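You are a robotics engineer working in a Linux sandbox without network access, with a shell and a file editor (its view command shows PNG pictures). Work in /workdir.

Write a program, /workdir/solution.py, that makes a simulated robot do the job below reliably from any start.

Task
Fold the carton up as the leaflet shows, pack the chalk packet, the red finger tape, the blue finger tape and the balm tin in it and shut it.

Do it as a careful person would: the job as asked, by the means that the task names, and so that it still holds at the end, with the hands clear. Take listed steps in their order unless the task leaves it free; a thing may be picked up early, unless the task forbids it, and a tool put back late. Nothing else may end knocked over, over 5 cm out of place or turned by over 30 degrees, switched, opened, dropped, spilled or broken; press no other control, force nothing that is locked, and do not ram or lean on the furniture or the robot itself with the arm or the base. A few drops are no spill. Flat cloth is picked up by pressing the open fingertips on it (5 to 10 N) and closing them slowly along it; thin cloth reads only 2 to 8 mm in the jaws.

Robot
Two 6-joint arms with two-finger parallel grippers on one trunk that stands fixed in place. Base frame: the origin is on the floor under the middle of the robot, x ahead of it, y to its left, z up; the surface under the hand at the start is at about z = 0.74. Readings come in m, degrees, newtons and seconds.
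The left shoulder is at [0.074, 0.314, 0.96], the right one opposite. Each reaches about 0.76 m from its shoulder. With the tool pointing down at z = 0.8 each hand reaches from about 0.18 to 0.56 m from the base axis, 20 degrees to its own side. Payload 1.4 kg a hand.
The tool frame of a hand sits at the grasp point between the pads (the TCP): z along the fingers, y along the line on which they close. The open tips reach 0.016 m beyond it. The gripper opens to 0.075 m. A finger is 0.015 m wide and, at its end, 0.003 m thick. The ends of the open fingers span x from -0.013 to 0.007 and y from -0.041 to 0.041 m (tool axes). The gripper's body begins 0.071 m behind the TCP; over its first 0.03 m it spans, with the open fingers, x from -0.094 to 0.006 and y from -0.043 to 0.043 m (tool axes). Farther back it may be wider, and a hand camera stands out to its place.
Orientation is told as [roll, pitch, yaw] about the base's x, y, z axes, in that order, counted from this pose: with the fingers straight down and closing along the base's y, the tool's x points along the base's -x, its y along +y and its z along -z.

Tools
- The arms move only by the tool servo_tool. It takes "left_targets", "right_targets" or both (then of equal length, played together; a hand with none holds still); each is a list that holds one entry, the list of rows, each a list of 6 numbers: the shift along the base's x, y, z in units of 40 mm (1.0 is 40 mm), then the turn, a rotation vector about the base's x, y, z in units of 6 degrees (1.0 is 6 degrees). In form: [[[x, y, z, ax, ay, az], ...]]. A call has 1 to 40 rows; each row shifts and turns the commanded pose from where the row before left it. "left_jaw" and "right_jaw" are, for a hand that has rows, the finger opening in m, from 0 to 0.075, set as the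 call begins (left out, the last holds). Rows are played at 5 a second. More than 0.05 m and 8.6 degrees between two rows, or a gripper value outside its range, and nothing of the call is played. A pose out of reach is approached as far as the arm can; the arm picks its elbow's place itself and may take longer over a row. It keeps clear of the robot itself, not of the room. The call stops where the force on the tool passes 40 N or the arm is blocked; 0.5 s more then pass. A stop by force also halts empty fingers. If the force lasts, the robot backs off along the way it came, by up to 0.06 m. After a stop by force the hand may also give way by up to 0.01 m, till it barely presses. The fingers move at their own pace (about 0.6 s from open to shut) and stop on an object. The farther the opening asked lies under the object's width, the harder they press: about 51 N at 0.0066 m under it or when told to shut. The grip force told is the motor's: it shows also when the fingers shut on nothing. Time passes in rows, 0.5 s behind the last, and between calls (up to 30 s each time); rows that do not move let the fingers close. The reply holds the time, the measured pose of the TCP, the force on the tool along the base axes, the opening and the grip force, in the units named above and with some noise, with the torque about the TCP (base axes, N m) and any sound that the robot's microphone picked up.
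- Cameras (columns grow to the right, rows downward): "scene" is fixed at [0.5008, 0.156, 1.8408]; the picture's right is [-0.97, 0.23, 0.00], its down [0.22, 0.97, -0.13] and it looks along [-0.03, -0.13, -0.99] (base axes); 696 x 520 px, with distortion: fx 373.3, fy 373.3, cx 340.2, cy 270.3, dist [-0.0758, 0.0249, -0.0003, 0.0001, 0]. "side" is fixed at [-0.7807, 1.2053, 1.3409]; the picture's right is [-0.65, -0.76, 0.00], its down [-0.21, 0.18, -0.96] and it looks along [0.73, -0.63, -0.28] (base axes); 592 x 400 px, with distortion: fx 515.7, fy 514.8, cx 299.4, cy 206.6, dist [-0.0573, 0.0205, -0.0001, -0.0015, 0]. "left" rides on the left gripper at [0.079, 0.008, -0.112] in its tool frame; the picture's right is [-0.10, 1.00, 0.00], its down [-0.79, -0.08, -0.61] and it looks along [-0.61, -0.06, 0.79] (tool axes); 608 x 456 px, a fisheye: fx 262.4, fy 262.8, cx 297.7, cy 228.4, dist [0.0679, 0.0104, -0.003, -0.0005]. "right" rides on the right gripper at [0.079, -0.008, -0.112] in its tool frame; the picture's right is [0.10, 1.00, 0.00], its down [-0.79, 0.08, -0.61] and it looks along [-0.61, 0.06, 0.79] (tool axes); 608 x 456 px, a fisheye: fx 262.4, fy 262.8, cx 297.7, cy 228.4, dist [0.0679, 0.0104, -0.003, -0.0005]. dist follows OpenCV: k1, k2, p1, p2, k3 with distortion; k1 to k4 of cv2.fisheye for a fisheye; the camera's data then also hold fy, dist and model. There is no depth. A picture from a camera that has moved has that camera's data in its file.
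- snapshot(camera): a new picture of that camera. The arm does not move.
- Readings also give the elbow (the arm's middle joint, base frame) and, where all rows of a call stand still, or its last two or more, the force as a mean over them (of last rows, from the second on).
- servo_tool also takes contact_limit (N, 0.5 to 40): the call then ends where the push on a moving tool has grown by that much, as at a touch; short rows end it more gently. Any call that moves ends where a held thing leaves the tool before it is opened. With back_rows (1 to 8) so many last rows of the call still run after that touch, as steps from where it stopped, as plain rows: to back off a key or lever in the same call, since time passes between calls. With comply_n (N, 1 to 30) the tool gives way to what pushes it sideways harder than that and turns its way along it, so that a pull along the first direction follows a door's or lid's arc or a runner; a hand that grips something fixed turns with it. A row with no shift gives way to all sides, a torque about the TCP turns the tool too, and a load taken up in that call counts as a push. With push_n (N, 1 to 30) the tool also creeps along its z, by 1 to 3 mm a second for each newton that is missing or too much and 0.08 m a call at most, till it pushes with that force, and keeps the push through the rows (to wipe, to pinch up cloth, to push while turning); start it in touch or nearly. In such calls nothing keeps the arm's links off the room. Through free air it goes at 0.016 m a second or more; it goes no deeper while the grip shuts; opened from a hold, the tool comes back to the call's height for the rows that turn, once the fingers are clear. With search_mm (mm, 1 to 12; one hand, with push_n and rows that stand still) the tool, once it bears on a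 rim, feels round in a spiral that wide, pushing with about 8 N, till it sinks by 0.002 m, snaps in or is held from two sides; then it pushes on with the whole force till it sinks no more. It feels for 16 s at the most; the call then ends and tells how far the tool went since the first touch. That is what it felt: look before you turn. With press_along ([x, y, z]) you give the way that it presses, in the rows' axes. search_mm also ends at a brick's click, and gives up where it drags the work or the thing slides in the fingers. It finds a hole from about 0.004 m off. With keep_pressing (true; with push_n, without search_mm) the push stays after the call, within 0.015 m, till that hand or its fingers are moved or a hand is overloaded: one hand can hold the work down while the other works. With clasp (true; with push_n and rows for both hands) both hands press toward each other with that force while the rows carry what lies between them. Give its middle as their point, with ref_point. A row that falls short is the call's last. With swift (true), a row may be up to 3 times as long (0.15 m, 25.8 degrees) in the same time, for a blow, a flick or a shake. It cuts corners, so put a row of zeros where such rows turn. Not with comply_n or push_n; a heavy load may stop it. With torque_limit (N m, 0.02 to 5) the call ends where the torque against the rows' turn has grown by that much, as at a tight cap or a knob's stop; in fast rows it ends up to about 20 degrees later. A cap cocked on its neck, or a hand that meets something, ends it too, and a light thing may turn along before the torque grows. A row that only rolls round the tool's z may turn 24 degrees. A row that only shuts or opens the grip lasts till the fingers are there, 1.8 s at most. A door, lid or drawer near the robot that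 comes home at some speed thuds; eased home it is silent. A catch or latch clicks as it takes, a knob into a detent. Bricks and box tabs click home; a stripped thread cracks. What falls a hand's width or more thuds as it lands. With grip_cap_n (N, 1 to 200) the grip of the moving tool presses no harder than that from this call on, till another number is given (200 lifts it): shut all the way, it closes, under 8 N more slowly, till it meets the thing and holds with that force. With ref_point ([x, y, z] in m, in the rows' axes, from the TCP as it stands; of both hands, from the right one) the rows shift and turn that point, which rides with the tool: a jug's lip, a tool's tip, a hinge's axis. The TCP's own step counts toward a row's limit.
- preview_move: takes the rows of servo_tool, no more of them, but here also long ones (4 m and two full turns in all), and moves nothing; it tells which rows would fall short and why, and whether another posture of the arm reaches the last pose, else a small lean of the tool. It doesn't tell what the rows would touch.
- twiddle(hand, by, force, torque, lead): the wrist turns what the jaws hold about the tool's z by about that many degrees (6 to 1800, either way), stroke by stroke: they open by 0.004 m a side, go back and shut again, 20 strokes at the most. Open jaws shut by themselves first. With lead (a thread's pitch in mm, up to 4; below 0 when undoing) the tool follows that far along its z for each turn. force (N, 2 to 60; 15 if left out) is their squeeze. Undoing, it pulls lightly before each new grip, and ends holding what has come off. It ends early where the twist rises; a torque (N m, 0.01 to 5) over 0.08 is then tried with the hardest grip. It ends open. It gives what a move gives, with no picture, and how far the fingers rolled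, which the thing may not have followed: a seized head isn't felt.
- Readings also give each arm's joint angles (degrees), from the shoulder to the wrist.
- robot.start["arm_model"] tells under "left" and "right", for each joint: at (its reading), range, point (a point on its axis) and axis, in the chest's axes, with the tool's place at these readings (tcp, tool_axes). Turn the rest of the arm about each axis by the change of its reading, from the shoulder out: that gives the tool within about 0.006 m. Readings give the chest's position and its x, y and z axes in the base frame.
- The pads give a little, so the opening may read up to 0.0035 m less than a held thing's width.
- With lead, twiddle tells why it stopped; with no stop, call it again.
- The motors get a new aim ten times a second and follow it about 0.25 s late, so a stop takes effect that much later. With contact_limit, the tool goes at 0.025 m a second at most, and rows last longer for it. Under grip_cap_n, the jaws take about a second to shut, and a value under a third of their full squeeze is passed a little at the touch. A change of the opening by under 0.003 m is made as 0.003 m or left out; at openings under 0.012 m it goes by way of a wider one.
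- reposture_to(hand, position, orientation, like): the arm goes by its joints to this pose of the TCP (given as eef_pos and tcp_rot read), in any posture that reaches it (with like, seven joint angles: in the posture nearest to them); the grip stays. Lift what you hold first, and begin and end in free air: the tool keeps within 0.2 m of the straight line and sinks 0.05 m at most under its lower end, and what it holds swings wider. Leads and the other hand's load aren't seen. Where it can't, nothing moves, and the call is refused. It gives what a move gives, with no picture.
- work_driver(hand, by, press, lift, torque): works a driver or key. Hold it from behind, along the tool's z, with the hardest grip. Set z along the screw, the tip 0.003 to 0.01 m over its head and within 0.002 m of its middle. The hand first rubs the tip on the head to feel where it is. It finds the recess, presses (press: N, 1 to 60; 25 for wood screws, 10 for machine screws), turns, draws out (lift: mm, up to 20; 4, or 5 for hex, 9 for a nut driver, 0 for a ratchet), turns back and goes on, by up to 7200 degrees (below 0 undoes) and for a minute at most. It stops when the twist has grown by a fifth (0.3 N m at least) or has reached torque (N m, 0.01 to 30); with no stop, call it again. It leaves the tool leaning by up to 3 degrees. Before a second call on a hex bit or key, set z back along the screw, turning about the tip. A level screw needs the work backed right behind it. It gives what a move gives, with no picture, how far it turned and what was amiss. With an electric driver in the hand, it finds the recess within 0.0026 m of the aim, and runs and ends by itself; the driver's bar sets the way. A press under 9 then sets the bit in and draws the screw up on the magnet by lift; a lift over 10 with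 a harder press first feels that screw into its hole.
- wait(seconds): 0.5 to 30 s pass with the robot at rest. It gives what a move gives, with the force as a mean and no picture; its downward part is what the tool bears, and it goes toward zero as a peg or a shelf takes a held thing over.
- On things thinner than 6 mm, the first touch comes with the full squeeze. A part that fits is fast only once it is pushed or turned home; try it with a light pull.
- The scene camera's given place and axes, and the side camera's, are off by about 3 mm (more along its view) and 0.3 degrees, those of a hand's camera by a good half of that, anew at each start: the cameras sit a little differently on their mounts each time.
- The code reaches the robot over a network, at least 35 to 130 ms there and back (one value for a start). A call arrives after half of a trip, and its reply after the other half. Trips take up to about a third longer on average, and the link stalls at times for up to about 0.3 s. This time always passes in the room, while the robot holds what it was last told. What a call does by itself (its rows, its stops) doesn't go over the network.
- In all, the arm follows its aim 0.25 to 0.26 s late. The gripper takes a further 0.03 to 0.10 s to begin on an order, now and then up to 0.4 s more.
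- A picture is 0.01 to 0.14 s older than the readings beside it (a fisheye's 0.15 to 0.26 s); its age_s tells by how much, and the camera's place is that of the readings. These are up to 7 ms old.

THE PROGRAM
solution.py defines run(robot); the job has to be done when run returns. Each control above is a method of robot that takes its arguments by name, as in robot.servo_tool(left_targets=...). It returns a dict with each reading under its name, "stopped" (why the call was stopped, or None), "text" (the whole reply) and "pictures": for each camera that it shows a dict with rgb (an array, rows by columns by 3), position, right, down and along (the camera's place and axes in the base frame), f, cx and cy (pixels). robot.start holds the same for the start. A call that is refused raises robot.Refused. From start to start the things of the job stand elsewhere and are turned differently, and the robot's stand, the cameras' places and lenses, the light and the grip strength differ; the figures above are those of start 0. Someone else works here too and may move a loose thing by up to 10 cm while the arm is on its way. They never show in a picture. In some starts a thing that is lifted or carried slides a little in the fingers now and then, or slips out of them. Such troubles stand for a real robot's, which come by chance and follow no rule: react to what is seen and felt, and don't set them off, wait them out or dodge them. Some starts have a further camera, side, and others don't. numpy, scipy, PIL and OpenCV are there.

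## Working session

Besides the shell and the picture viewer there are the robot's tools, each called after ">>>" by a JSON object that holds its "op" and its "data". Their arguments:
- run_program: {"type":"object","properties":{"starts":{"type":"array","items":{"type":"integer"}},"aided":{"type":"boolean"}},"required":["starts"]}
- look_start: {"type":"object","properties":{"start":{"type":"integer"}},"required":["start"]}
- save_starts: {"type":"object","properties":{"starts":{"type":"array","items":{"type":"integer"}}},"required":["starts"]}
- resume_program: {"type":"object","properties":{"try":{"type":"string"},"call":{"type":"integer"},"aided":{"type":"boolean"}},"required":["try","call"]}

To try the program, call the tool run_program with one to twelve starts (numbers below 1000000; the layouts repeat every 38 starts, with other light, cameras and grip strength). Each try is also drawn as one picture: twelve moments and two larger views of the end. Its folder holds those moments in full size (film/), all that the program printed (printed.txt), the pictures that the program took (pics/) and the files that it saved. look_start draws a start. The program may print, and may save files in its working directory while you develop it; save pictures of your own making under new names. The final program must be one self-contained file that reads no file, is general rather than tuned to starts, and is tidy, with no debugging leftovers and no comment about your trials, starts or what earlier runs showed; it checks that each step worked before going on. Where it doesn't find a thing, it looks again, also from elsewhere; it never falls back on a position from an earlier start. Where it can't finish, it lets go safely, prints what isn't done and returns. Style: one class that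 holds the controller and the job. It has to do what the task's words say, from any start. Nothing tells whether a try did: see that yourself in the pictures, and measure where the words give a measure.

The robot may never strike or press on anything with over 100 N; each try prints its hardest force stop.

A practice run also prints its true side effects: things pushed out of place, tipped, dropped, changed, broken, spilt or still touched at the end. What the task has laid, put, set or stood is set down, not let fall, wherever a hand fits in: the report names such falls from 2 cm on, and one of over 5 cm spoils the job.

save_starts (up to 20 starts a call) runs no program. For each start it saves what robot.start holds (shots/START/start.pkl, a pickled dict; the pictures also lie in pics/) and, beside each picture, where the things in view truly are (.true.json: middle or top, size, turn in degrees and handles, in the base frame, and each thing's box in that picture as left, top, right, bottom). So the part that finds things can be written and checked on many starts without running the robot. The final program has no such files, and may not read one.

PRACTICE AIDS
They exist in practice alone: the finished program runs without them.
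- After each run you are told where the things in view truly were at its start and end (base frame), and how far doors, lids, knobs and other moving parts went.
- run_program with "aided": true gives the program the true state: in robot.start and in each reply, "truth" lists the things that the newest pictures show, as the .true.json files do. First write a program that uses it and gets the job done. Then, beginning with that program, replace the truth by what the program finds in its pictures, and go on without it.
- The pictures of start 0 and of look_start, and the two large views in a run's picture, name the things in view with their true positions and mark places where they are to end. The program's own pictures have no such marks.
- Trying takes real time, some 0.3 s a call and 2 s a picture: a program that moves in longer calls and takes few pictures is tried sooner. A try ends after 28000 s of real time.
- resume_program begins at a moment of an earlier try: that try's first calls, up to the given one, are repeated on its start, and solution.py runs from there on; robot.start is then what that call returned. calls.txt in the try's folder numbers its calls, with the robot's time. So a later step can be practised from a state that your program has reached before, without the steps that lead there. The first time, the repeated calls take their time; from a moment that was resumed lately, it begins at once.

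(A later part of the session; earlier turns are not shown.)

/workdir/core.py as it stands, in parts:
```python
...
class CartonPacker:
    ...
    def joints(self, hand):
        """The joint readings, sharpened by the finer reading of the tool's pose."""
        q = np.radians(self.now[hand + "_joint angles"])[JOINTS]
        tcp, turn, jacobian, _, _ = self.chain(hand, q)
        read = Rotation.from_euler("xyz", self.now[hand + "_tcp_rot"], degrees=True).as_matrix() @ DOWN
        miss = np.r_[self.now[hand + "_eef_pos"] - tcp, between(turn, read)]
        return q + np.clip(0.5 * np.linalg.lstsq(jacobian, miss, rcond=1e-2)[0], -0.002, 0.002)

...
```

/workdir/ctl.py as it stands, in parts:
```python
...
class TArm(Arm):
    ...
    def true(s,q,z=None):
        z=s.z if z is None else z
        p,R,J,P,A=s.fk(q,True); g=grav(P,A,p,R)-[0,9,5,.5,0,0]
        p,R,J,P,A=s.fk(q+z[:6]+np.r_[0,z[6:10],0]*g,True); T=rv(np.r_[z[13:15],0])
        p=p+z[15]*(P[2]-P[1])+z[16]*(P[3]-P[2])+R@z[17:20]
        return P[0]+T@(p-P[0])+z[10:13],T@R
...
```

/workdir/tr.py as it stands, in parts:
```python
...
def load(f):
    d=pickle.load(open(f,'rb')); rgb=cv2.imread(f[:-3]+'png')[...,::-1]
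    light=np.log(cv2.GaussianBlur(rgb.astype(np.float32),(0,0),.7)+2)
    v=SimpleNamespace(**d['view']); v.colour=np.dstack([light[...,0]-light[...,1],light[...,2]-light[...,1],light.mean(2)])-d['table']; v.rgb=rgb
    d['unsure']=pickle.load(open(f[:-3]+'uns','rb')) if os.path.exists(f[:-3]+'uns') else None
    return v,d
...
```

```bash
cd /workdir && cat src/f_fold.py
```

```text
    # ------------------------------------------------------------------ folding

    def crease(self, part, shift, camera):
        """The crease of a part whose parent lies flat, `shift` (x, y) along from its middle."""
        panel = PANELS[part]
        return Crease(self.at(*(panel.outward * panel.crease)[:2] + shift, CARD / 2),
                      about(UP, self.place[2]) @ panel.outward, panel.width, camera)

    def start_fold(self, hand, crease, angle, squeeze):
        """Bend flat card up: one finger holds it down behind the crease, the other takes its edge, the hand rolls."""
        def plan(lean):
            turns = [slant(crease.camera, lean, crease.out, roll) for roll in (-2.2, 12, 23, 34)]
            return [Way(foot, turn, -26 * UP, finger(turn, -crease.out, JAW + 0.002)) for turn in turns]

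        def heel(opening):
            return finger(level, -crease.out, opening + 0.002)

        def claw():
            return self.place_of(hand, finger(level, crease.out, self.width(hand))) @ crease.out

        foot = crease.at - crease.out * (JAW - crease.width * cos(angle) - 0.005) + CARD / 2 * UP
        level, *rolls = (way.turn for way in self.choose(hand, map(plan, (0, 12, 22))))
        self.travel(hand, Way(foot + 0.006 * UP, level, spot=heel(JAW)), JAW)
        for share, force in (0.3, 12), (0.85, 26):
            spot = heel(JAW * share)
            self.move({hand: Way(foot + level @ (spot - heel(JAW)), level, -force * UP, spot)}, step=0.004)
        for opening in 0.068, 0.063, 0.058:
            before = claw()
            self.grip(hand, opening, cap=200, rows=2)
            if before - claw() < 0.0025:
                break
        self.grip(hand, 0.035, cap=squeeze, rows=2)
        foot = np.r_[self.place_of(hand, heel(self.width(hand)))[:2], TABLE + CARD]
        for turn in rolls:
            self.move({hand: Way(foot, turn, -26 * UP - 3 * crease.out, heel(self.width(hand) - 0.002))},
                      degrees=2, jaws={hand: 0.035})
            if self.width(hand) < crease.width - 0.003:
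                break
        self.move({hand: Way(foot, turn, -5 * UP, heel(self.width(hand)))}, jaws={hand: JAW}, cap=200)
        self.move({hand: [Way(foot + 0.004 * UP, turn, spot=heel(JAW)), Way(foot + 0.06 * UP, rolls[0], spot=heel(JAW))]})

    def swing(self, hand, crease, start, end, press=0, seconds=0, tilt=7, leans=(15, 25), opening=JAW):
        """Push started card over its crease with the outer finger's pad, and press it there for a while."""
        def contact(angle):
            inset = min(np.interp(angle, [60, 110], [0.010, 0.012]), crease.width * sin(min(angle, 90)) - 0.002)
            if angle < 86 - tilt:
                return crease.at + rising(out, angle) * crease.width - inset * (UP + out * sin(tilt))
            return crease.at + rising(out, angle) * (crease.width - inset) - rising(out, angle + 90) * CARD / 2

        def plan(lean):
            turn = slant(crease.camera, lean, -out, tilt)
            spot = finger(turn, out, opening) + 0.002 * X
            return [Way(contact(start) + out * 0.012, turn, spot=spot)] + [
                Way(contact(angle), turn, -rising(out, angle) * 5 * ramp(angle, 75, 35), spot) for angle in angles]

        out, last = crease.out, end - 15 * (press > 0)
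        angles = np.linspace(start, last, 2 + int((last - start) / 16))
        first, touch, *ways = self.choose(hand, map(plan, leans))
        self.travel(hand, first, opening)
        self.move({hand: touch}, step=0.01)
        self.lead(hand, [(way, rising(out, angle + 90)) for way, angle in zip(ways, angles[1:])],
                  0.21 / crease.width * ramp(start, 95, 45), 8 if press else 12)
        if press:
            self.move({hand: first._replace(at=contact(end), force=unit(rising(out, end + 90) - UP) * press)}, step=0.004)
        if seconds:
            self.call("wait", seconds=seconds)
        back = [crease.at + rising(out, angle) * (crease.width - 0.008) - rising(out, angle + 90) * CARD
                for angle in np.arange(end, 85, -12)]
        self.move({hand: [first._replace(at=at) for at in back + [crease.at + out * 0.012 + UP * 0.08]]}, step=0.015)

    def fold_sides(self):
        self.fold_side(-self.near)
        self.bring(self.bench)
        self.fold_side(self.near)

    def fold_side(self, sign):
        """Card springs back, so a side is folded well past upright, harder each time, till it stays."""
        hand, name = self.front, SIDE_NAMES[sign]
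        side, press = f"{name} side", 9

        def act(attempt):
            nonlocal press
            crease, angle = self.crease(side, (0, -0.023), self.outward(hand)), self.folds[side]
            if angle < 17:
                self.withdraw(self.back)
                self.start_fold(hand, crease, angle, 11 + attempt)
                return
            press = min(20, press + np.clip(0.4 * (89 - angle), 1, 3) * (angle > 70))
            self.hold(self.back, (0, 0.065, CARD), 30, 22)
            unsure.update({f"{name} front ear": (-50, 10), f"{name} back ear": (-50, 10)})
            self.swing(hand, crease, min(angle, 75), 150, press, 15)

        unsure = {side: (0, 110)}
        self.persist(f"the {side} does not stay up",
                     lambda: self.look(hand, (0.03 * sign, -0.05), self.outward(hand), unsure),
                     lambda: self.folds[side] > 86, act, 9)

    def fold_ears(self):
        for hand in self.back, self.front:
            self.withdraw(self.other(hand))
            for sign in self.near, -self.near:
                self.fold_ear(hand, sign)

    def fold_ear(self, hand, sign):
        back = hand == self.back
        ear = f"{SIDE_NAMES[sign]} {'back' if back else 'front'} ear"
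        end, gap = 1 if back else -1, 0.014

        def act(_):
            nonlocal gap
            self.hold(self.other(hand), *(((0, -0.05, CARD), 30, 15) if back else ((0, 0.108, CARD), 30, 24)))
            corner = self.at(sign * 0.0965, end * 0.078)
            axes = self.outward(hand), -sign * self.near * self.robotward
            if self.folds[ear] < 30:
                self.start_ear(hand, corner, *axes, self.folds[ear])
            else:
                gap = max(0.007, gap - 0.004 * (self.folds[ear] > 65))
                self.squeeze_ear(hand, corner, *axes, min(self.folds[ear], 60), gap)

        self.persist(f"the {ear} does not stay in",
                     lambda: self.look(hand, (0.04 * sign, 0.11 * end), self.outward(hand), {ear: (-50, 120)}),
                     lambda: self.folds[ear] > 81, act, 6)

    def start_ear(self, hand, corner, ahead, inward, start):
        """Push an ear, which stands `ahead` from its corner, round to the inside with the outer finger's pad."""
        def plan(yaw, lean, tilt):
            ways = []
            for angle in np.r_[start - 17, start - 3, np.linspace(start + 5, 85, 10), 60, 30]:
                twist = np.interp(angle, [0, 50], [0, yaw])
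                across = inward * cos(angle) - ahead * sin(angle)
                facing = inward * cos(twist) - ahead * sin(twist)
                turn = slant(ahead * cos(twist) + inward * sin(twist), lean, facing, tilt)
                ways.append(Way(corner + (ahead * cos(angle) + inward * sin(angle)) * 0.047
                                - across * np.interp(angle - twist, [0, 60], [0.0015, 0.007])
                                + UP * np.interp(angle, [0, 60], [0.012, 0.02]),
                                turn, across * 2 * (1 < len(ways) < 12), finger(turn, -facing, 0.06)))
            return ways + [raised(ways[-1], TABLE + 0.065)]

        self.grip(hand, 0.06, cap=200, rows=3)
        ways = self.choose(hand, (plan(yaw, *tilts) for yaw in (35, 20, 5) for tilts in ((20, 8), (28, 8), (28, 3))))
        self.travel(hand, ways[0])
        self.move({hand: ways[1:12]}, step=0.012)
        self.move({hand: ways[12:]}, step=0.012)

    def squeeze_ear(self, hand, corner, ahead, inward, start, gap):
        """Draw an ear on round with the inner finger, and squeeze it toward its side till `gap` is left."""
        def plan(yaw, lean, tilt):
            ways = []
            for angle, opening in zip(angles, [0.055] * 5 + [0.05, 0.044, 0.034, gap]):
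                twist = np.interp(angle, [40, 105], [yaw, 0])
                across = inward * cos(angle) - ahead * sin(angle)
                turn = slant(ahead * cos(twist) + inward * sin(twist), lean, X, tilt)
                ways.append(Way(corner - inward * 0.001 + (ahead * cos(angle) + inward * sin(angle)) * 0.041
                                - across * 0.006 + UP * 0.027, turn,
                                across * np.interp(angle, [start, 70, 100, 130], [0, 1.5, 1.5, 0]),
                                finger(turn, inward, opening + 0.004)))
            return ways

        angles = [start - 25, start, 65, 80, 100, 115, 130, 145, 180 - np.degrees(np.arcsin((gap - 0.006) / 0.041))]
        self.grip(hand, 0.055, cap=200, rows=3)
        ways = self.choose(hand, (plan(yaw, *tilts) for yaw in (30, 15, 0)
                                  for tilts in ((20, 0), (28, 0), (20, -6), (28, 6), (28, 12))))
        self.travel(hand, ways[0])
        self.move({hand: ways[1:5]}, step=0.012)
        self.move({hand: ways[5:7]}, step=0.008, jaws={hand: 0.044})
        self.move({hand: ways[7:]}, step=0.008, jaws={hand: gap})
        self.move({hand: raised(ways[-1], TABLE + 0.067)}, step=0.008, jaws={hand: gap + 0.012})

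    def fold_front(self):
        """The inner wall is started first, so that a finger gets under it and it leads the roll."""
        hand, clicks, unsure, pressed = self.front, self.clicks, {}, False

        def bent(*parts):
            return sum(self.folds[part] for part in parts)

        def look():
            if self.clicks > clicks:
                unsure.clear()
                self.folds.update({"front wall": 90, "wall top": 88, "inner wall": 92})
            self.look(hand, (0, -0.12), self.robotward, unsure)

        def act(attempt):
            nonlocal pressed
            if bent("front wall") > 80 and bent("wall top", "inner wall") > 160:
                self.press_wall_top()
                pressed = True
            elif bent("front wall") < 20 and bent("wall top", "inner wall") < 14:
                unsure["inner wall"] = 0, 50
                self.hold(self.back, (0, 0.108, CARD), 30, 24)
                self.start_fold(hand, Crease(self.at(0, -0.134, CARD / 2), -self.lidward, 0.05, self.robotward),
                                bent("wall top", "inner wall"), 11 + attempt)
            else:
                unsure.update({"front wall": (0, 100), "inner wall": (0, 120)})
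                self.hold(self.back, (0.01 * self.near, 0.01, CARD), 18, 22)
                if bent("front wall") < 20:
                    self.lift_front()
                else:
                    self.roll_front()
                    self.folds.update({"front wall": 90, "wall top": 70, "inner wall": 105})

        self.persist("the inner wall's tabs do not click in", look, lambda: pressed and self.clicks > clicks, act, 10)

    def lift_front(self):
        """Get a finger under the inner wall's raised edge and push the front wall up past upright."""
        hand, out = self.front, -self.lidward
        bends = np.cumsum([self.folds[part] for part in ("front wall", "wall top", "inner wall")])
        widths = np.array([PANELS[part].width for part in ("front wall", "wall top", "inner wall")])
        length = widths @ (cos(bends) - sin(bends)) + 0.0045
        turn = slant(self.robotward, 0, -out, 45)
        spot = finger(turn, out, JAW)
        self.travel(hand, Way(self.at(0, -0.0935 - widths @ cos(bends), 0.005), turn, spot=spot), JAW)
        self.move({hand: Way(self.at(0, -0.0815 - length, 0.005), turn, -out * 2, spot)}, step=0.01)
        self.move({hand: [Way(self.at(0, -0.0815) + rising(out, angle) * np.interp(angle, [4, 30, 100], [length, 0.072, 0.07]),
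                              turn, rising(out, angle + 90) * 3.5 * min(1, angle / 20)
                              - rising(out, angle) * 2 * ramp(angle, 60, 30), spot)
                          for angle in np.linspace(8, 105, 16)]}, step=0.01)
        self.move({hand: [Way(self.at(0, y, z), turn, spot=spot) for y, z in ((-0.11, 0.07), (-0.15, 0.075), (-0.17, 0.12))]})

    def roll_front(self):
        """Roll the inner wall over the ears with the inner finger, close to its crease, and squeeze it upright."""
        hand, inward = self.front, self.lidward

        def way(y, z, opening, force=0 * UP, tilt=25):
            turn = slant(self.robotward, 0, inward, tilt)
            return Way(self.at(0, y, z), turn, force, finger(turn, inward, opening + 0.002))

        def rolling(bend, wall, opening, force):
            top = np.clip(bend - 33, 0, 90)
            return way(-0.0815 - 0.0492 * cos(wall) + 0.0067 * sin(top) + 0.013 * sin(bend) - 0.002 * cos(bend),
                       0.0015 + 0.0492 * sin(wall) + 0.0067 * cos(top) + 0.013 * cos(bend) + 0.002 * sin(bend),
                       opening, force)

        self.travel(hand, way(-0.16, 0.12, 0.045), 0.045)
        self.move({hand: way(-0.15, 0.068, 0.045)}, step=0.012)
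        self.move({hand: [way(-0.12, 0.068, 0.045), rolling(20, 90, 0.045, rising(inward, -10) * 4)]}, step=0.01)
        for bend, wall, force in (45, 90, rising(inward, -45) * 11), (65, 90, rising(inward, -65) * 13), (82, 88, -14 * UP):
            self.move({hand: rolling(bend, wall, 0.045, force)}, step=0.005)
        self.move({hand: rolling(90, 88, 0.026, -14 * UP)}, step=0.005, jaws={hand: 0.026})
        for z, tilt in (0.044, 22), (0.036, 15), (0.026, 8):
            self.move({hand: way(-0.083 + 0.026 * cos(tilt), z, 0.026, -13 * UP, tilt)}, step=0.005)
        for z, opening in (0.02, 0.016), (0.016, 0.009):
            self.move({hand: Way(self.at(0, -0.078, z), slant(self.robotward), -8 * UP)}, step=0.006, jaws={hand: opening})
        for opening in 0.009, 0.03, 0.06:
            self.grip(hand, opening, rows=4)
        self.rise(hand, TABLE + 0.1)

    def press_wall_top(self):
        """Press the rolled wall down over each of its tabs, so that they click into the base."""
        hand, turn = self.front, slant(self.outward(self.front))
        self.withdraw(self.back)
        for x in -0.04, 0.04:
            self.travel(hand, Way(self.at(x, -0.078, 0.06), turn), 0)
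            for force in 7, 16, 26:
                self.move({hand: Way(self.at(x, -0.078, 0.053), turn, -force * UP)})

    def crease_lid(self):
        """The wings and the flap need the table behind the lid, so they are creased while it lies flat."""
        for sign in -self.near, self.near:
            self.crease_wing(sign)
        self.crease_flap()

    def crease_wing(self, sign):
        hand, wing = self.back, f"{SIDE_NAMES[sign]} wing"

        def act(attempt):
            if self.folds[wing] < 17:
                self.withdraw(self.front)
                self.start_fold(hand, self.crease(wing, (0, 0.22), self.lidward), self.folds[wing], 11 + attempt)
            else:
                self.hold(self.front, (0, 0.16, CARD), 30, 22)
                self.swing(hand, self.crease(wing, (0, 0.245), self.lidward), min(self.folds[wing], 75), 168, 14,
                           10 * (self.folds[wing] > 70))

        self.persist(f"the lid's {wing} does not stay up",
                     lambda: self.look(hand, (0.03 * sign, 0.26), self.lidward, {wing: (0, 120)}),
                     lambda: self.folds[wing] > 88.5, act, 7)

    def crease_flap(self):
        """The flap is left short of square: its spring against the front wall is what keeps the lid shut."""
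        hand, end = self.back, 110

        def act(attempt):
            nonlocal end
            crease, angle = self.crease("flap", (0, 0), self.robotward), self.folds["flap"]
            if angle < 17:
                self.withdraw(self.front)
                self.start_fold(hand, crease, angle, 11 + attempt)
            else:
                end = min(140, end + (56 - angle) / 0.6 * (angle > 38))
                self.hold(self.front, (0, 0.195, CARD), 30, 22)
                self.swing(hand, crease, angle, end, tilt=35, leans=(0, 12), opening=0.04)

        self.persist("the flap does not stay up", lambda: self.look(hand, (0, 0.32), self.robotward, {"flap": (0, 100)}),
                     lambda: self.folds["flap"] > 49, act, 7)

    def fold_back(self):
        def look():
            self.look_at_lid(self.back, {"back wall": (0, 70)})

        def act(_):
            self.hold(self.front, (0, -0.01, CARD), 20, 22)
            if self.folds["back wall"] < 10:
                self.lift_lid()
            else:
                self.push_back_wall()

        self.persist("the back wall does not come up", look, lambda: self.folds["back wall"] > 30, act, 5)

    def look_at_lid(self, hand, unsure):
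        """Look at the raised lid from behind it, or from over the front wall."""
        spot, tilt = ((0, 0.3, 0.17), 20) if hand == self.back else ((0, -0.05, 0.12), 35)
        self.travel(hand, Way(self.at(*spot), slant(self.robotward, 10, -self.outward(hand), tilt)), JAW)
        self.note(self.view(hand), unsure)

    def lift_lid(self):
        """Lift the lid by its near wing, so that it stays high enough for a finger to get under it."""
        hand, lidward, turn = self.back, self.lidward, slant(self.lidward)

        def way(angle, force=0):
            at = self.at(0.09 * self.near, 0.0815, CARD / 2) + rising(lidward, angle) * 0.12 + rising(lidward, angle + 90) * 0.018
            return Way(at, turn, force * (rising(lidward, angle + 90) * 2.5 + rising(lidward, angle) * 2))

        self.travel(hand, way(self.folds["back wall"]), 0.04)
        self.grip(hand, 0, cap=10)
        self.move({hand: [way(angle, 1) for angle in np.arange(8, 61, 8.5)]}, step=0.01)
        self.move({hand: [way(angle) for angle in (50, 40, 30)]}, step=0.01)
        self.grip(hand, 0.04, cap=200)
        self.move({hand: Way(way(30).at + 0.07 * UP - 0.03 * lidward, turn)})

    def on_lid(self, wall, lid, distance):
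        """A point of the lid's outside and the way to push there, with the back wall and the lid at these angles."""
        inward = rising(self.lidward, wall + lid + 90)
        return (self.at(0, 0.0815, CARD / 2) + rising(self.lidward, wall) * 0.049
                + rising(self.lidward, wall + lid) * distance - inward * 0.002), inward

    def push_back_wall(self):
        """Push the lid up from below till the back wall stands, and hold it so till the crease has set."""
        hand, lidward = self.back, self.lidward
        turn = slant(self.robotward, 0, -lidward, 45)
        spot = finger(turn, lidward, JAW)
        under = self.on_lid(self.folds["back wall"], self.folds["lid"], 0.153)[0]
        under[2] = max(TABLE + 0.006, under[2] - 0.028)
        self.travel(hand, Way(under + lidward * 0.04, turn, spot=spot), JAW)
        self.move({hand: Way(under - lidward * 0.018, turn, spot=spot)}, step=0.015)
        steps = [self.on_lid(angle, 5, 0.128) for angle in (*range(15, 86, 10), 93)]
        self.lead(hand, [(Way(at, turn, spot=spot), inward) for at, inward in steps], 1.5, 5)
        self.call("wait", seconds=15)
        self.move({hand: [Way(self.on_lid(angle, 0, 0.128)[0], turn, spot=spot) for angle in range(80, 29, -10)]}, step=0.01)
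        self.move({hand: Way(self.at(0, 0.32, 0.1), turn, spot=spot)})
        self.folds["back wall"] = 42
```

```bash
cd /workdir && cat devtail.py build.py go.sh lg.sh mv.sh sub.py pv.py off.py
```

```text
import pickle, os, glob, traceback, time as _time
np.set_printoptions(precision=3,suppress=True,linewidth=200)
def _name(n): return n[7:].replace('lid flap','flap').replace('lid wing','wing')
def _ab(n): return ''.join(w[0] for w in n.split())
_SKIP=('robot','f','inside')
class Dev(CartonPacker):
    """Logs, saves pictures and states; the truth (if aided) is only logged."""
    def __init__(s,robot,res=None):
        s.f=open('log.txt','w'); s.k=0; s.truth=[]; s.ang={}; s.tplace=None; s.off=np.zeros(2); s.t0=_time.time(); s.stage=''
        if res:
            d=glob.glob(f'/workdir/runs/{res[0]:03d}_start{res[2]}')[0]; s.__dict__.update(pickle.load(open(glob.glob(f'{d}/st_{res[1]:04d}*.pkl')[0],'rb'))); s.robot=robot; s.t0=_time.time()
        else: super().__init__(robot)
    def log(s,*a): print(s.k,*a,file=s.f,flush=True)
    def mark(s,name):
        s.log('####',name,f"t={s.now['time']:.0f} real={_time.time()-s.t0:.0f}"); pickle.dump({k:v for k,v in vars(s).items() if k not in _SKIP},open(f'st_{s.k:04d}.pkl','wb'))
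    def call(s,control,**a):
        s.k+=1; r=super().call(control,**a)
        if control=='preview_move':
            if 'would fall' in r['text']: s.short=' '.join(r['text'].split())[:200]; print(s.k,s.short,file=open('short.txt','a'))
        else: print(s.k,control,r['text'],file=open('texts.txt','a'))
        if r.get('stopped'): s.log('!! STOP',r['stopped'])
        for l in re.findall('heard:.*',r['text']): s.log('   SOUND',l)
        if control=='snapshot':
            c=a['camera']; s.file=f'p{s.k:04d}{c[:2]}'; cv2.imwrite(s.file+'.png',r['pictures'][c]['rgb'][...,::-1]); s.truth=r.get('truth') or []
            s.pic={k:v for k,v in r['pictures'][c].items() if k!='rgb'}
            s.ang.update({_name(t['name']):t['now'] for t in s.truth if 'now' in t})
            for t in s.truth:
                if t['name']=='carton': s.tplace=np.r_[t['centre'][:2],t['yaw']]; s.ttilt=t['tilt']
        return r
    def view(s,camera):
        v=super().view(camera)
        pickle.dump(dict(c=camera,view={k:x for k,x in vars(v).items() if k!='colour'},table=s.table_colour.get(camera,TABLE_COLOUR),truth=s.truth,ang=s.ang,tplace=s.tplace,place=s.place,folds=s.folds,items=s.items,
            q=s.joints(camera)-FLEX*s.load(camera) if camera in HANDS else None,pose=s.pose(camera) if camera in HANDS else None),open(s.file+'.pkl','wb'))
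        return v
    def note(s,view,unsure):
        pickle.dump(unsure,open(s.file+'.uns','wb'))
        try: super().note(view,unsure)
        finally:
            o=f'  {s.file[-2:]} {s.place[:2].round(3)} {s.place[2]:.1f} q={s.quality[0]:.0f},{s.quality[1]:.2f}'
            if s.tplace is not None: o+=f' e={np.r_[(s.place[:2]-s.tplace[:2]-s.off)*1e3,wrap(s.place[2]-s.tplace[2])].round(1)}'+(f' TILT{s.ttilt}' if s.ttilt>1 else '')
            seen={_name(t['name']) for t in s.truth if 'now' in t}
            s.log(o,*[f"{_ab(p)}={s.folds[p]:.0f}"+(f'/{s.ang[p]:.0f}' if p in seen else '') for p in PARTS if p in unsure or p in seen and abs(s.ang[p]-s.folds[p])>5])
    def survey(s):
        super().survey()
        if s.tplace is not None: s.off=s.place[:2]-s.tplace[:2]
        s.log('survey',s.place,'off',s.off*1e3,f'edge {s.edge:.3f} wall {s.wall:.3f}',{k[:4]:v.round(2) for k,v in s.items.items()})
    def plan_work(s):
        super().plan_work(); s.log(f'foot {s.foot:.3f} bench',s.bench,s.far_bench)
    def calibrate(s,hand,sp):
        s.misfit=np.zeros((1,6)); r=super().calibrate(hand,sp); s.log('calibrated',hand,r,np.sqrt((s.misfit**2).mean(0)).round(1),np.degrees(s.arms[hand].error[:6]).round(1),(s.arms[hand].error[[10,11,12,17,18,19]]*1e3).round(1)); return r
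    def find_item(s,view,name,*a):
        r=super().find_item(view,name,*a); e=''
        T=[t for t in s.truth if t['name'] in name]
        if T and r[1] is not None:
            t=min(T,key=lambda t:np.linalg.norm(t['centre'][:2]-r[1][:2])); e=f"e={((r[1][:2]-t['centre'][:2]-s.off)*1e3).round()} z={t['centre'][2]} tilt={t['tilt']}"
        if view.fisheye: s.log('   item',name[:4],f'{r[0]:.2f}',r[1],e)
        return r
    def recover(s):
        import sys; x=sys.exc_info()[1]
        if x: s.log('!! FAULT',repr(x),[(f.name,f.lineno) for f in traceback.extract_tb(x.__traceback__)][1:],getattr(s,'short','') if 'short' in str(x) or 'reach' in str(x) else '')
        super().recover()
    def play(s,plans,*a,**k):
        super().play(plans,*a,**k)
        for h in plans:
            A=s.arms[h]; print(s.k,h[0],int(A.force.any()),*np.degrees(A.goal-s.joints(h)).round(2),*A.heading.round(1),*np.degrees(A.goal).round(),*np.degrees(A.goal-(plans[h][-2][:6] if len(plans[h])>1 else A.goal)).round(2),file=open('joints.txt','a'))
            t=s.arms[h].spot; w=s.aim(h,t); p=s.place_of(h,t); q=p
            if s.place is not None: q=about(UP,-s.place[2])@(p-np.r_[s.place[:2],TABLE])
            print(s.k,h[0],(q*1e3).round(),'err',((p-w.at)*1e3).round(1),'dr',np.degrees(between(w.turn,s.pose(h)[1])).round(),'F',s.push(h,t).round(),'w',round(s.width(h)*1e3,1),'g',s.now[h+'_gripper_force'],file=open('moves.txt','a'))
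def _traced(name,marks):
    def f(s,*a,**k):
        if marks: s.mark(name+' '+' '.join(str(x) for x in a if isinstance(x,(str,int))))
        else: s.log(' >',name,*[x if isinstance(x,str) else round(float(x),3) for x in a if isinstance(x,(str,int,float))])
        return getattr(CartonPacker,name)(s,*a,**k)
    setattr(Dev,name,f)
for _n in 'make_room bring fold_side fold_ear fold_front crease_wing crease_flap fold_back pack_item shut'.split(): _traced(_n,True)
for _n in 'start_fold swing start_ear squeeze_ear lift_front roll_front press_wall_top lift_lid push_back_wall set_aside nudge carry search close_lid'.split(): _traced(_n,False)
def _flat(c):
    n=lambda:c.near
    return [('get_bearings',c.get_bearings),('make_room',c.make_room),('far',lambda:c.fold_side(-n())),('bring',lambda:c.bring(c.bench)),('near',lambda:c.fold_side(n())),
      ('be1',lambda:(c.withdraw(c.front),c.fold_ear(c.back,n()))),('be2',lambda:c.fold_ear(c.back,-n())),('fe1',lambda:(c.withdraw(c.back),c.fold_ear(c.front,n()))),('fe2',lambda:c.fold_ear(c.front,-n())),
      ('front',c.fold_front),('w1',lambda:c.crease_wing(-n())),('w2',lambda:c.crease_wing(n())),('flap',c.crease_flap),('back',c.fold_back)]+[(k[:4].strip(),lambda k=k:c.pack_item(k)) for k in ITEMS]+[('shut',c.shut)]
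def dev(robot,res=None,first=None,last=None):
    c=Dev(robot,res)
    try:
        if not first and not last: c.work()
        else:
            L=_flat(c); names=[k for k,_ in L]
            for k,f in L[names.index(first or names[0]):names.index(last or names[-1])+1]: f()
        c.mark('end')
    except Exception as x: c.log('EXC',[(f.name,f.lineno) for f in traceback.extract_tb(x.__traceback__)],repr(x))
    c.call('snapshot',camera='scene'); c.log('truth',{_ab(k):round(v) for k,v in c.ang.items()})
# python3 build.py [experiment file]  -> solution.py (with dev tail when an experiment is given)
import sys,glob
s=''
for f in sorted(glob.glob('/workdir/src/*.py')):
    t=open(f).read().strip('\n')
    s+=('' if not s else '\n\n' if t.startswith('    ') else '\n\n\n')+t
s+='\n'
open('/workdir/core.py','w').write(s)
if len(sys.argv)>1: s+='\n\n'+open('/workdir/devtail.py').read()+'\n'+open(sys.argv[1]).read()
open('/workdir/solution.py','w').write(s)
compile(s,'solution.py','exec')
#!/bin/bash
# go.sh FIRST LAST [RUN CALL [START]]   (FIRST/LAST may be -)
cd /workdir; F=$([ "$1" = - ] && echo None || echo "'$1'"); L=$([ "$2" = - ] && echo None || echo "'$2'")
cat x_extra.py > e1.py 2>/dev/null
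echo "def run(robot): dev(robot,$([ -n "$3" ] && echo "($3,$4,'${5:-*}')" || echo None),$F,$L)" >> e1.py
python3 build.py e1.py
#!/bin/bash
# lg.sh nLines [run [start]]   (G=pattern filters)
cd /workdir; R=$(printf %03d ${2:-$((10#$(ls runs|tail -1|cut -c1-3)))})
for D in runs/${R}_start${3:-*}; do echo $D
sed -E 's/\. +/ /g; s/\.\]/]/g; s/\[ +/[/g; s/ +\]/]/g; s/ +/ /g; s/array//g; s/\b0\.([0-9])/.\1/g' $D/log.txt | grep -E "${G:-.}" | cut -c1-${W:-230} | tail -n $1; done
#!/bin/bash
# mv.sh FROM TO [run [start]]
cd /workdir; R=$(printf %03d ${3:-$((10#$(ls runs|tail -1|cut -c1-3)))})
awk -v a=$1 -v b=$2 '$1>=a&&$1<=b' runs/${R}_start${4:-*}/moves.txt | sed -E 's/\. +/ /g; s/\.\]/]/g; s/\[ +/[/g; s/ +\]/]/g; s/ +/ /g; s/-0([] ])/0\1/g; s/\b0\.([0-9])/.\1/g'
def sub(f,a,b,n=1):
    f='/workdir/src/'+f if not f.startswith('/') else f
    s=open(f).read(); assert s.count(a)>=1,(f,a); assert n==0 or s.count(a)==1,('many',a); open(f,'w').write(s.replace(a,b))
def between(f,a,b,new):
    f='/workdir/src/'+f if not f.startswith('/') else f
    s=open(f).read(); i=s.index(a); j=s.index(b,i+1) if b else len(s); open(f,'w').write(s[:i]+new+s[j:])
from tr import *
ims=[]
for k in sys.argv[2:]:
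    f=glob.glob(f'runs/{sys.argv[1]}/p{int(k):04d}*.pkl')[0]; v,d=load(f)
    ims.append(draw(v,d['place']if 0 else np.r_[d['place']],{**d['folds'],**{k:x for k,x in d['ang'].items() if k in PARTS}},text=f[-11:-4]))
sheet(ims,min(3,len(ims)),sc=.8 if len(ims)>2 else 1)
import pickle,sys
sys.path.insert(0,'/workdir')
from core import *
np.set_printoptions(precision=3,suppress=True,linewidth=200)
def mk(n=23):
    class R: start=pickle.load(open(f'/workdir/shots/{n}/start.pkl','rb'))
    return CartonPacker(R)
def feas(c,h,ways):
    q=c.posture(h,ways[0]); m=99; el=0; px=9
    for w in ways:
        if q is None: return None
        q=c.solve(h,w.at-w.turn@w.spot,w.turn,q)
        if q is None: return None
        L=c.arms[h].limits; m=min(m,np.degrees(np.minimum(q-L[:,0],L[:,1]-q))[[0,1,3,4,5]].min()); el=max(el,np.degrees(q[2]))
        p,R=c.chain(h,q)[:2]; px=min(px,*[(p+R@v)[0] for v in([-.044,.075,-.09],[-.044,-.075,-.09],[.1,0,-.12])])
    return round(m),round(el),round(px,2)
def feas(c,h,ways):
    q=c.posture(h,ways[0]); m=99; el=999; px=9
    for w in ways:
        if q is None: return None
        q=c.solve(h,w.at-w.turn@w.spot,w.turn,q)
        if q is None: return None
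        L=c.arms[h].limits; m=min(m,np.degrees(np.minimum(q-L[:,0],L[:,1]-q))[[0,1,3,4,5]].min()); el=min(el,np.degrees(q[2]))
        p,R=c.chain(h,q)[:2]; px=min(px,*[(p+R@v)[0] for v in([-.044,.075,-.09],[-.044,-.075,-.09],[.1,0,-.12])])
    return f'{m:.0f},{el:.0f},{px:.2f}'
```

```bash
cd /workdir && ls shots/23 shots/23/pics && python3 -c "
import json
d=json.load(open([f for f in __import__('glob').glob('shots/23/**/*scene*.true.json',recursive=True)][0]))
L=d if isinstance(d,list) else d.get('things',d)
for t in L: print({k:v for k,v in t.items() if k not in('box',)} if 'now' not in t else (t['name'],t['now']))
" | cut -c1-260; cat tr.py
```

```text
shots/23:
pics
start.pkl

shots/23/pics:
000_left.json
000_left.png
000_left.true.json
000_right.json
000_right.png
000_right.true.json
000_scene.json
000_scene.png
000_scene.true.json
000_side.json
000_side.png
000_side.true.json
{'name': 'carton', 'centre': [0.348, 0.058, 0.741], 'size': [0.193, 0.163, 0.003], 'yaw': -174.0, 'tilt': 0, 'foot_top_z': [0.74, 0.743]}
{'name': 'chalk packet', 'centre': [0.317, 0.348, 0.752], 'size': [0.075, 0.05, 0.024], 'yaw': -179.0, 'tilt': 0, 'foot_top_z': [0.74, 0.764]}
{'name': 'carton inside', 'top': [0.348, 0.057, 0.743], 'size': [0.166, 0.126], 'yaw': -174.0}
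{'name': 'finger tape', 'centre': [0.357, 0.425, 0.75], 'size': [0.048, 0.048, 0.02], 'yaw': -7.0, 'tilt': 0, 'foot_top_z': [0.74, 0.76]}
{'name': 'finger tape', 'centre': [0.62, -0.343, 0.75], 'size': [0.048, 0.048, 0.02], 'yaw': 4.0, 'tilt': 0, 'foot_top_z': [0.74, 0.76]}
{'name': 'balm tin', 'centre': [0.534, -0.228, 0.75], 'size': [0.05, 0.05, 0.02], 'yaw': 34.0, 'tilt': 0, 'foot_top_z': [0.74, 0.76]}
('carton inner wall', -0.0)
('carton wall top', -0.0)
('carton front wall', -0.0)
('carton left front ear', -0.0)
('carton right back ear', 0.0)
('carton right front ear', -0.0)
('carton right lid wing', 0.0)
('carton back wall', -0.0)
('carton right side', 0.0)
('carton lid', 0.0)
from off import *
import glob,time,os
def load(f):
    d=pickle.load(open(f,'rb')); rgb=cv2.imread(f[:-3]+'png')[...,::-1]
    light=np.log(cv2.GaussianBlur(rgb.astype(np.float32),(0,0),.7)+2)
    v=SimpleNamespace(**d['view']); v.colour=np.dstack([light[...,0]-light[...,1],light[...,2]-light[...,1],light.mean(2)])-d['table']; v.rgb=rgb
    d['unsure']=pickle.load(open(f[:-3]+'uns','rb')) if os.path.exists(f[:-3]+'uns') else None
    return v,d
def draw(v,place,folds,sc=1,text=''):
    im=np.ascontiguousarray(np.clip(255*(v.rgb[...,::-1]/255.)**.75,0,255).astype(np.uint8)); im=cv2.resize(im,None,fx=sc,fy=sc,interpolation=cv2.INTER_CUBIC)
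    s=seek_rims(v,*panel_frames(place,folds),2)
    if s:
        for p,f,cl in zip(s.pixels,s.found,s.clear): cv2.circle(im,tuple(((p+.5)*sc).astype(int).tolist()),1,(0,255,0) if f>.5 else (0,0,255) if cl>.5 else (255,0,0),-1)
    cv2.putText(im,text,(3,16),0,.55,(0,255,255),1)
    return im
def sheet(ims,cols,out='m1.png',sc=1):
    H=max(i.shape[0] for i in ims);W=max(i.shape[1] for i in ims)
    ims=[cv2.copyMakeBorder(i,0,H-i.shape[0],0,W-i.shape[1],0) for i in ims]
    while len(ims)%cols: ims.append(ims[0]*0)
    cv2.imwrite(out,cv2.resize(np.vstack([np.hstack(ims[i:i+cols]) for i in range(0,len(ims),cols)]),None,fx=sc,fy=sc,interpolation=cv2.INTER_AREA))
```

View /workdir/start0/pics/000_scene.png

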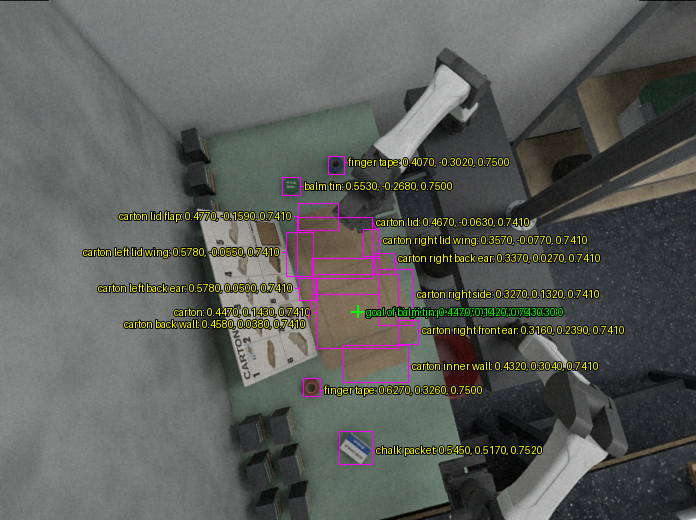

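```bash
cd /workdir && cat jl.py; cat > jb.py <<'E'
import numpy as np,glob,sys
np.set_printoptions(precision=2,suppress=True,linewidth=200)
for d in sorted(glob.glob(f'runs/{sys.argv[1]}_start*'))+sorted(glob.glob('runs/070_start*')):
    try: L=[l.split() for l in open(d+'/joints.txt')]
    except: continue
    for h in 'lr':
        A=np.array([[float(x) for x in l[2:]] for l in L if l[1]==h and len(l)==27])
        if len(A)<20: continue
        A=A[A[:,0]==0]; e,hd,q,v=A[:,1:7],A[:,7:13],A[:,13:19],A[:,19:25]
        out=[];r0=[];r1=[];r2=[];fr=[];vs=[]
        for j in range(6):
            m=(abs(e[:,j])<2.5); 
            M=np.c_[np.ones(m.sum()),hd[m,j],np.clip(v[m,j],-3,3)]
            c=np.linalg.lstsq(M,e[m,j],rcond=None)[0]; mad=lambda x:1.48*np.median(abs(x))
            r0.append(mad(e[m,j])); r1.append(mad(e[m,j]-c[0])); r2.append(mad(e[m,j]-M@c)); out.append(c[0]); fr.append(c[1]); vs.append(c[2])
        print(d[5:],h,len(A),'bias',np.array(out),'fr',np.array(fr),'v',np.array(vs),'\n      raw',np.array(r0),'-b',np.array(r1),'-all',np.array(r2))
E
python3 jb.py 078
```

```text
import numpy as np,sys,glob
np.set_printoptions(precision=2,suppress=True,linewidth=200)
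for f in sorted(glob.glob(f'runs/{sys.argv[1]}_*/joints.txt')):
  R=[l.split() for l in open(f)]
  for h in 'lr':
    D=np.array([r[2:] for r in R if r[1]==h],float); D=D[D[:,0]==0]
    if len(D)<5: continue
    e,hd,st=D[:,1:7],D[:,7:13],D[:,19:25]; print(f,h,len(D))
    for j in range(6):
        o=f' J{j}'
        for s in 1,-1:
            for lo,hi in (0,.4),(.4,1.5),(1.5,99):
                m=(hd[:,j]==s)&(abs(st[:,j])>=lo)&(abs(st[:,j])<hi)
                o+=f' | {np.median(e[m,j]):5.2f}±{1.5*np.median(abs(e[m,j]-np.median(e[m,j]))):.2f}({m.sum():2d})' if m.sum()>1 else ' |'+' '*15
            o+=' |'
        print(o)
078_start0 l 173 bias [ 0.02  0.13 -0.24 -0.24 -0.05  0.04] fr [ 0.07  0.18 -0.18 -0.23 -0.28 -0.04] v [0.01 0.01 0.11 0.19 0.24 0.18] 
      raw [0.16 0.37 0.4  0.44 0.3  0.34] -b [0.18 0.36 0.34 0.41 0.27 0.36] -all [0.13 0.38 0.36 0.43 0.28 0.22]
078_start0 r 132 bias [-0.1   0.21 -0.68  0.22 -0.27 -0.11] fr [ 0.03  0.21 -0.06 -0.4  -0.32 -0.2 ] v [ 0.02 -0.02  0.06  0.19  0.25  0.2 ] 
      raw [0.19 0.47 0.92 0.49 0.36 0.37] -b [0.14 0.38 0.53 0.4  0.25 0.34] -all [0.15 0.35 0.51 0.39 0.24 0.2 ]
078_start19 l 32 bias [ 0.03 -0.17 -0.28  0.11 -0.02  0.12] fr [ 0.09  0.13  0.04 -0.41 -0.19 -0.16] v [-0.01  0.07  0.07  0.14  0.2   0.2 ] 
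      raw [0.13 0.38 0.46 0.27 0.29 0.52] -b [0.13 0.41 0.3  0.36 0.29 0.48] -all [0.06 0.25 0.3  0.27 0.16 0.21]
078_start4 l 27 bias [-0.02 -0.18 -0.06 -0.13 -0.01 -0.06] fr [ 0.01 -0.02  0.06 -0.1  -0.23 -0.35] v [0.04 0.08 0.   0.13 0.19 0.29] 
      raw [0.15 0.22 0.31 0.34 0.22 0.64] -b [0.14 0.31 0.33 0.33 0.2  0.63] -all [0.12 0.18 0.28 0.27 0.14 0.11]
078_start4 r 27 bias [ 0.07 -0.08 -0.31  0.07 -0.05  0.11] fr [ 0.16  0.14 -0.19 -0.23 -0.27 -0.34] v [-0.01  0.01  0.12  0.12  0.19  0.26] 
      raw [0.22 0.27 0.44 0.18 0.21 0.33] -b [0.21 0.35 0.2  0.23 0.21 0.45] -all [0.09 0.22 0.26 0.21 0.18 0.17]
```

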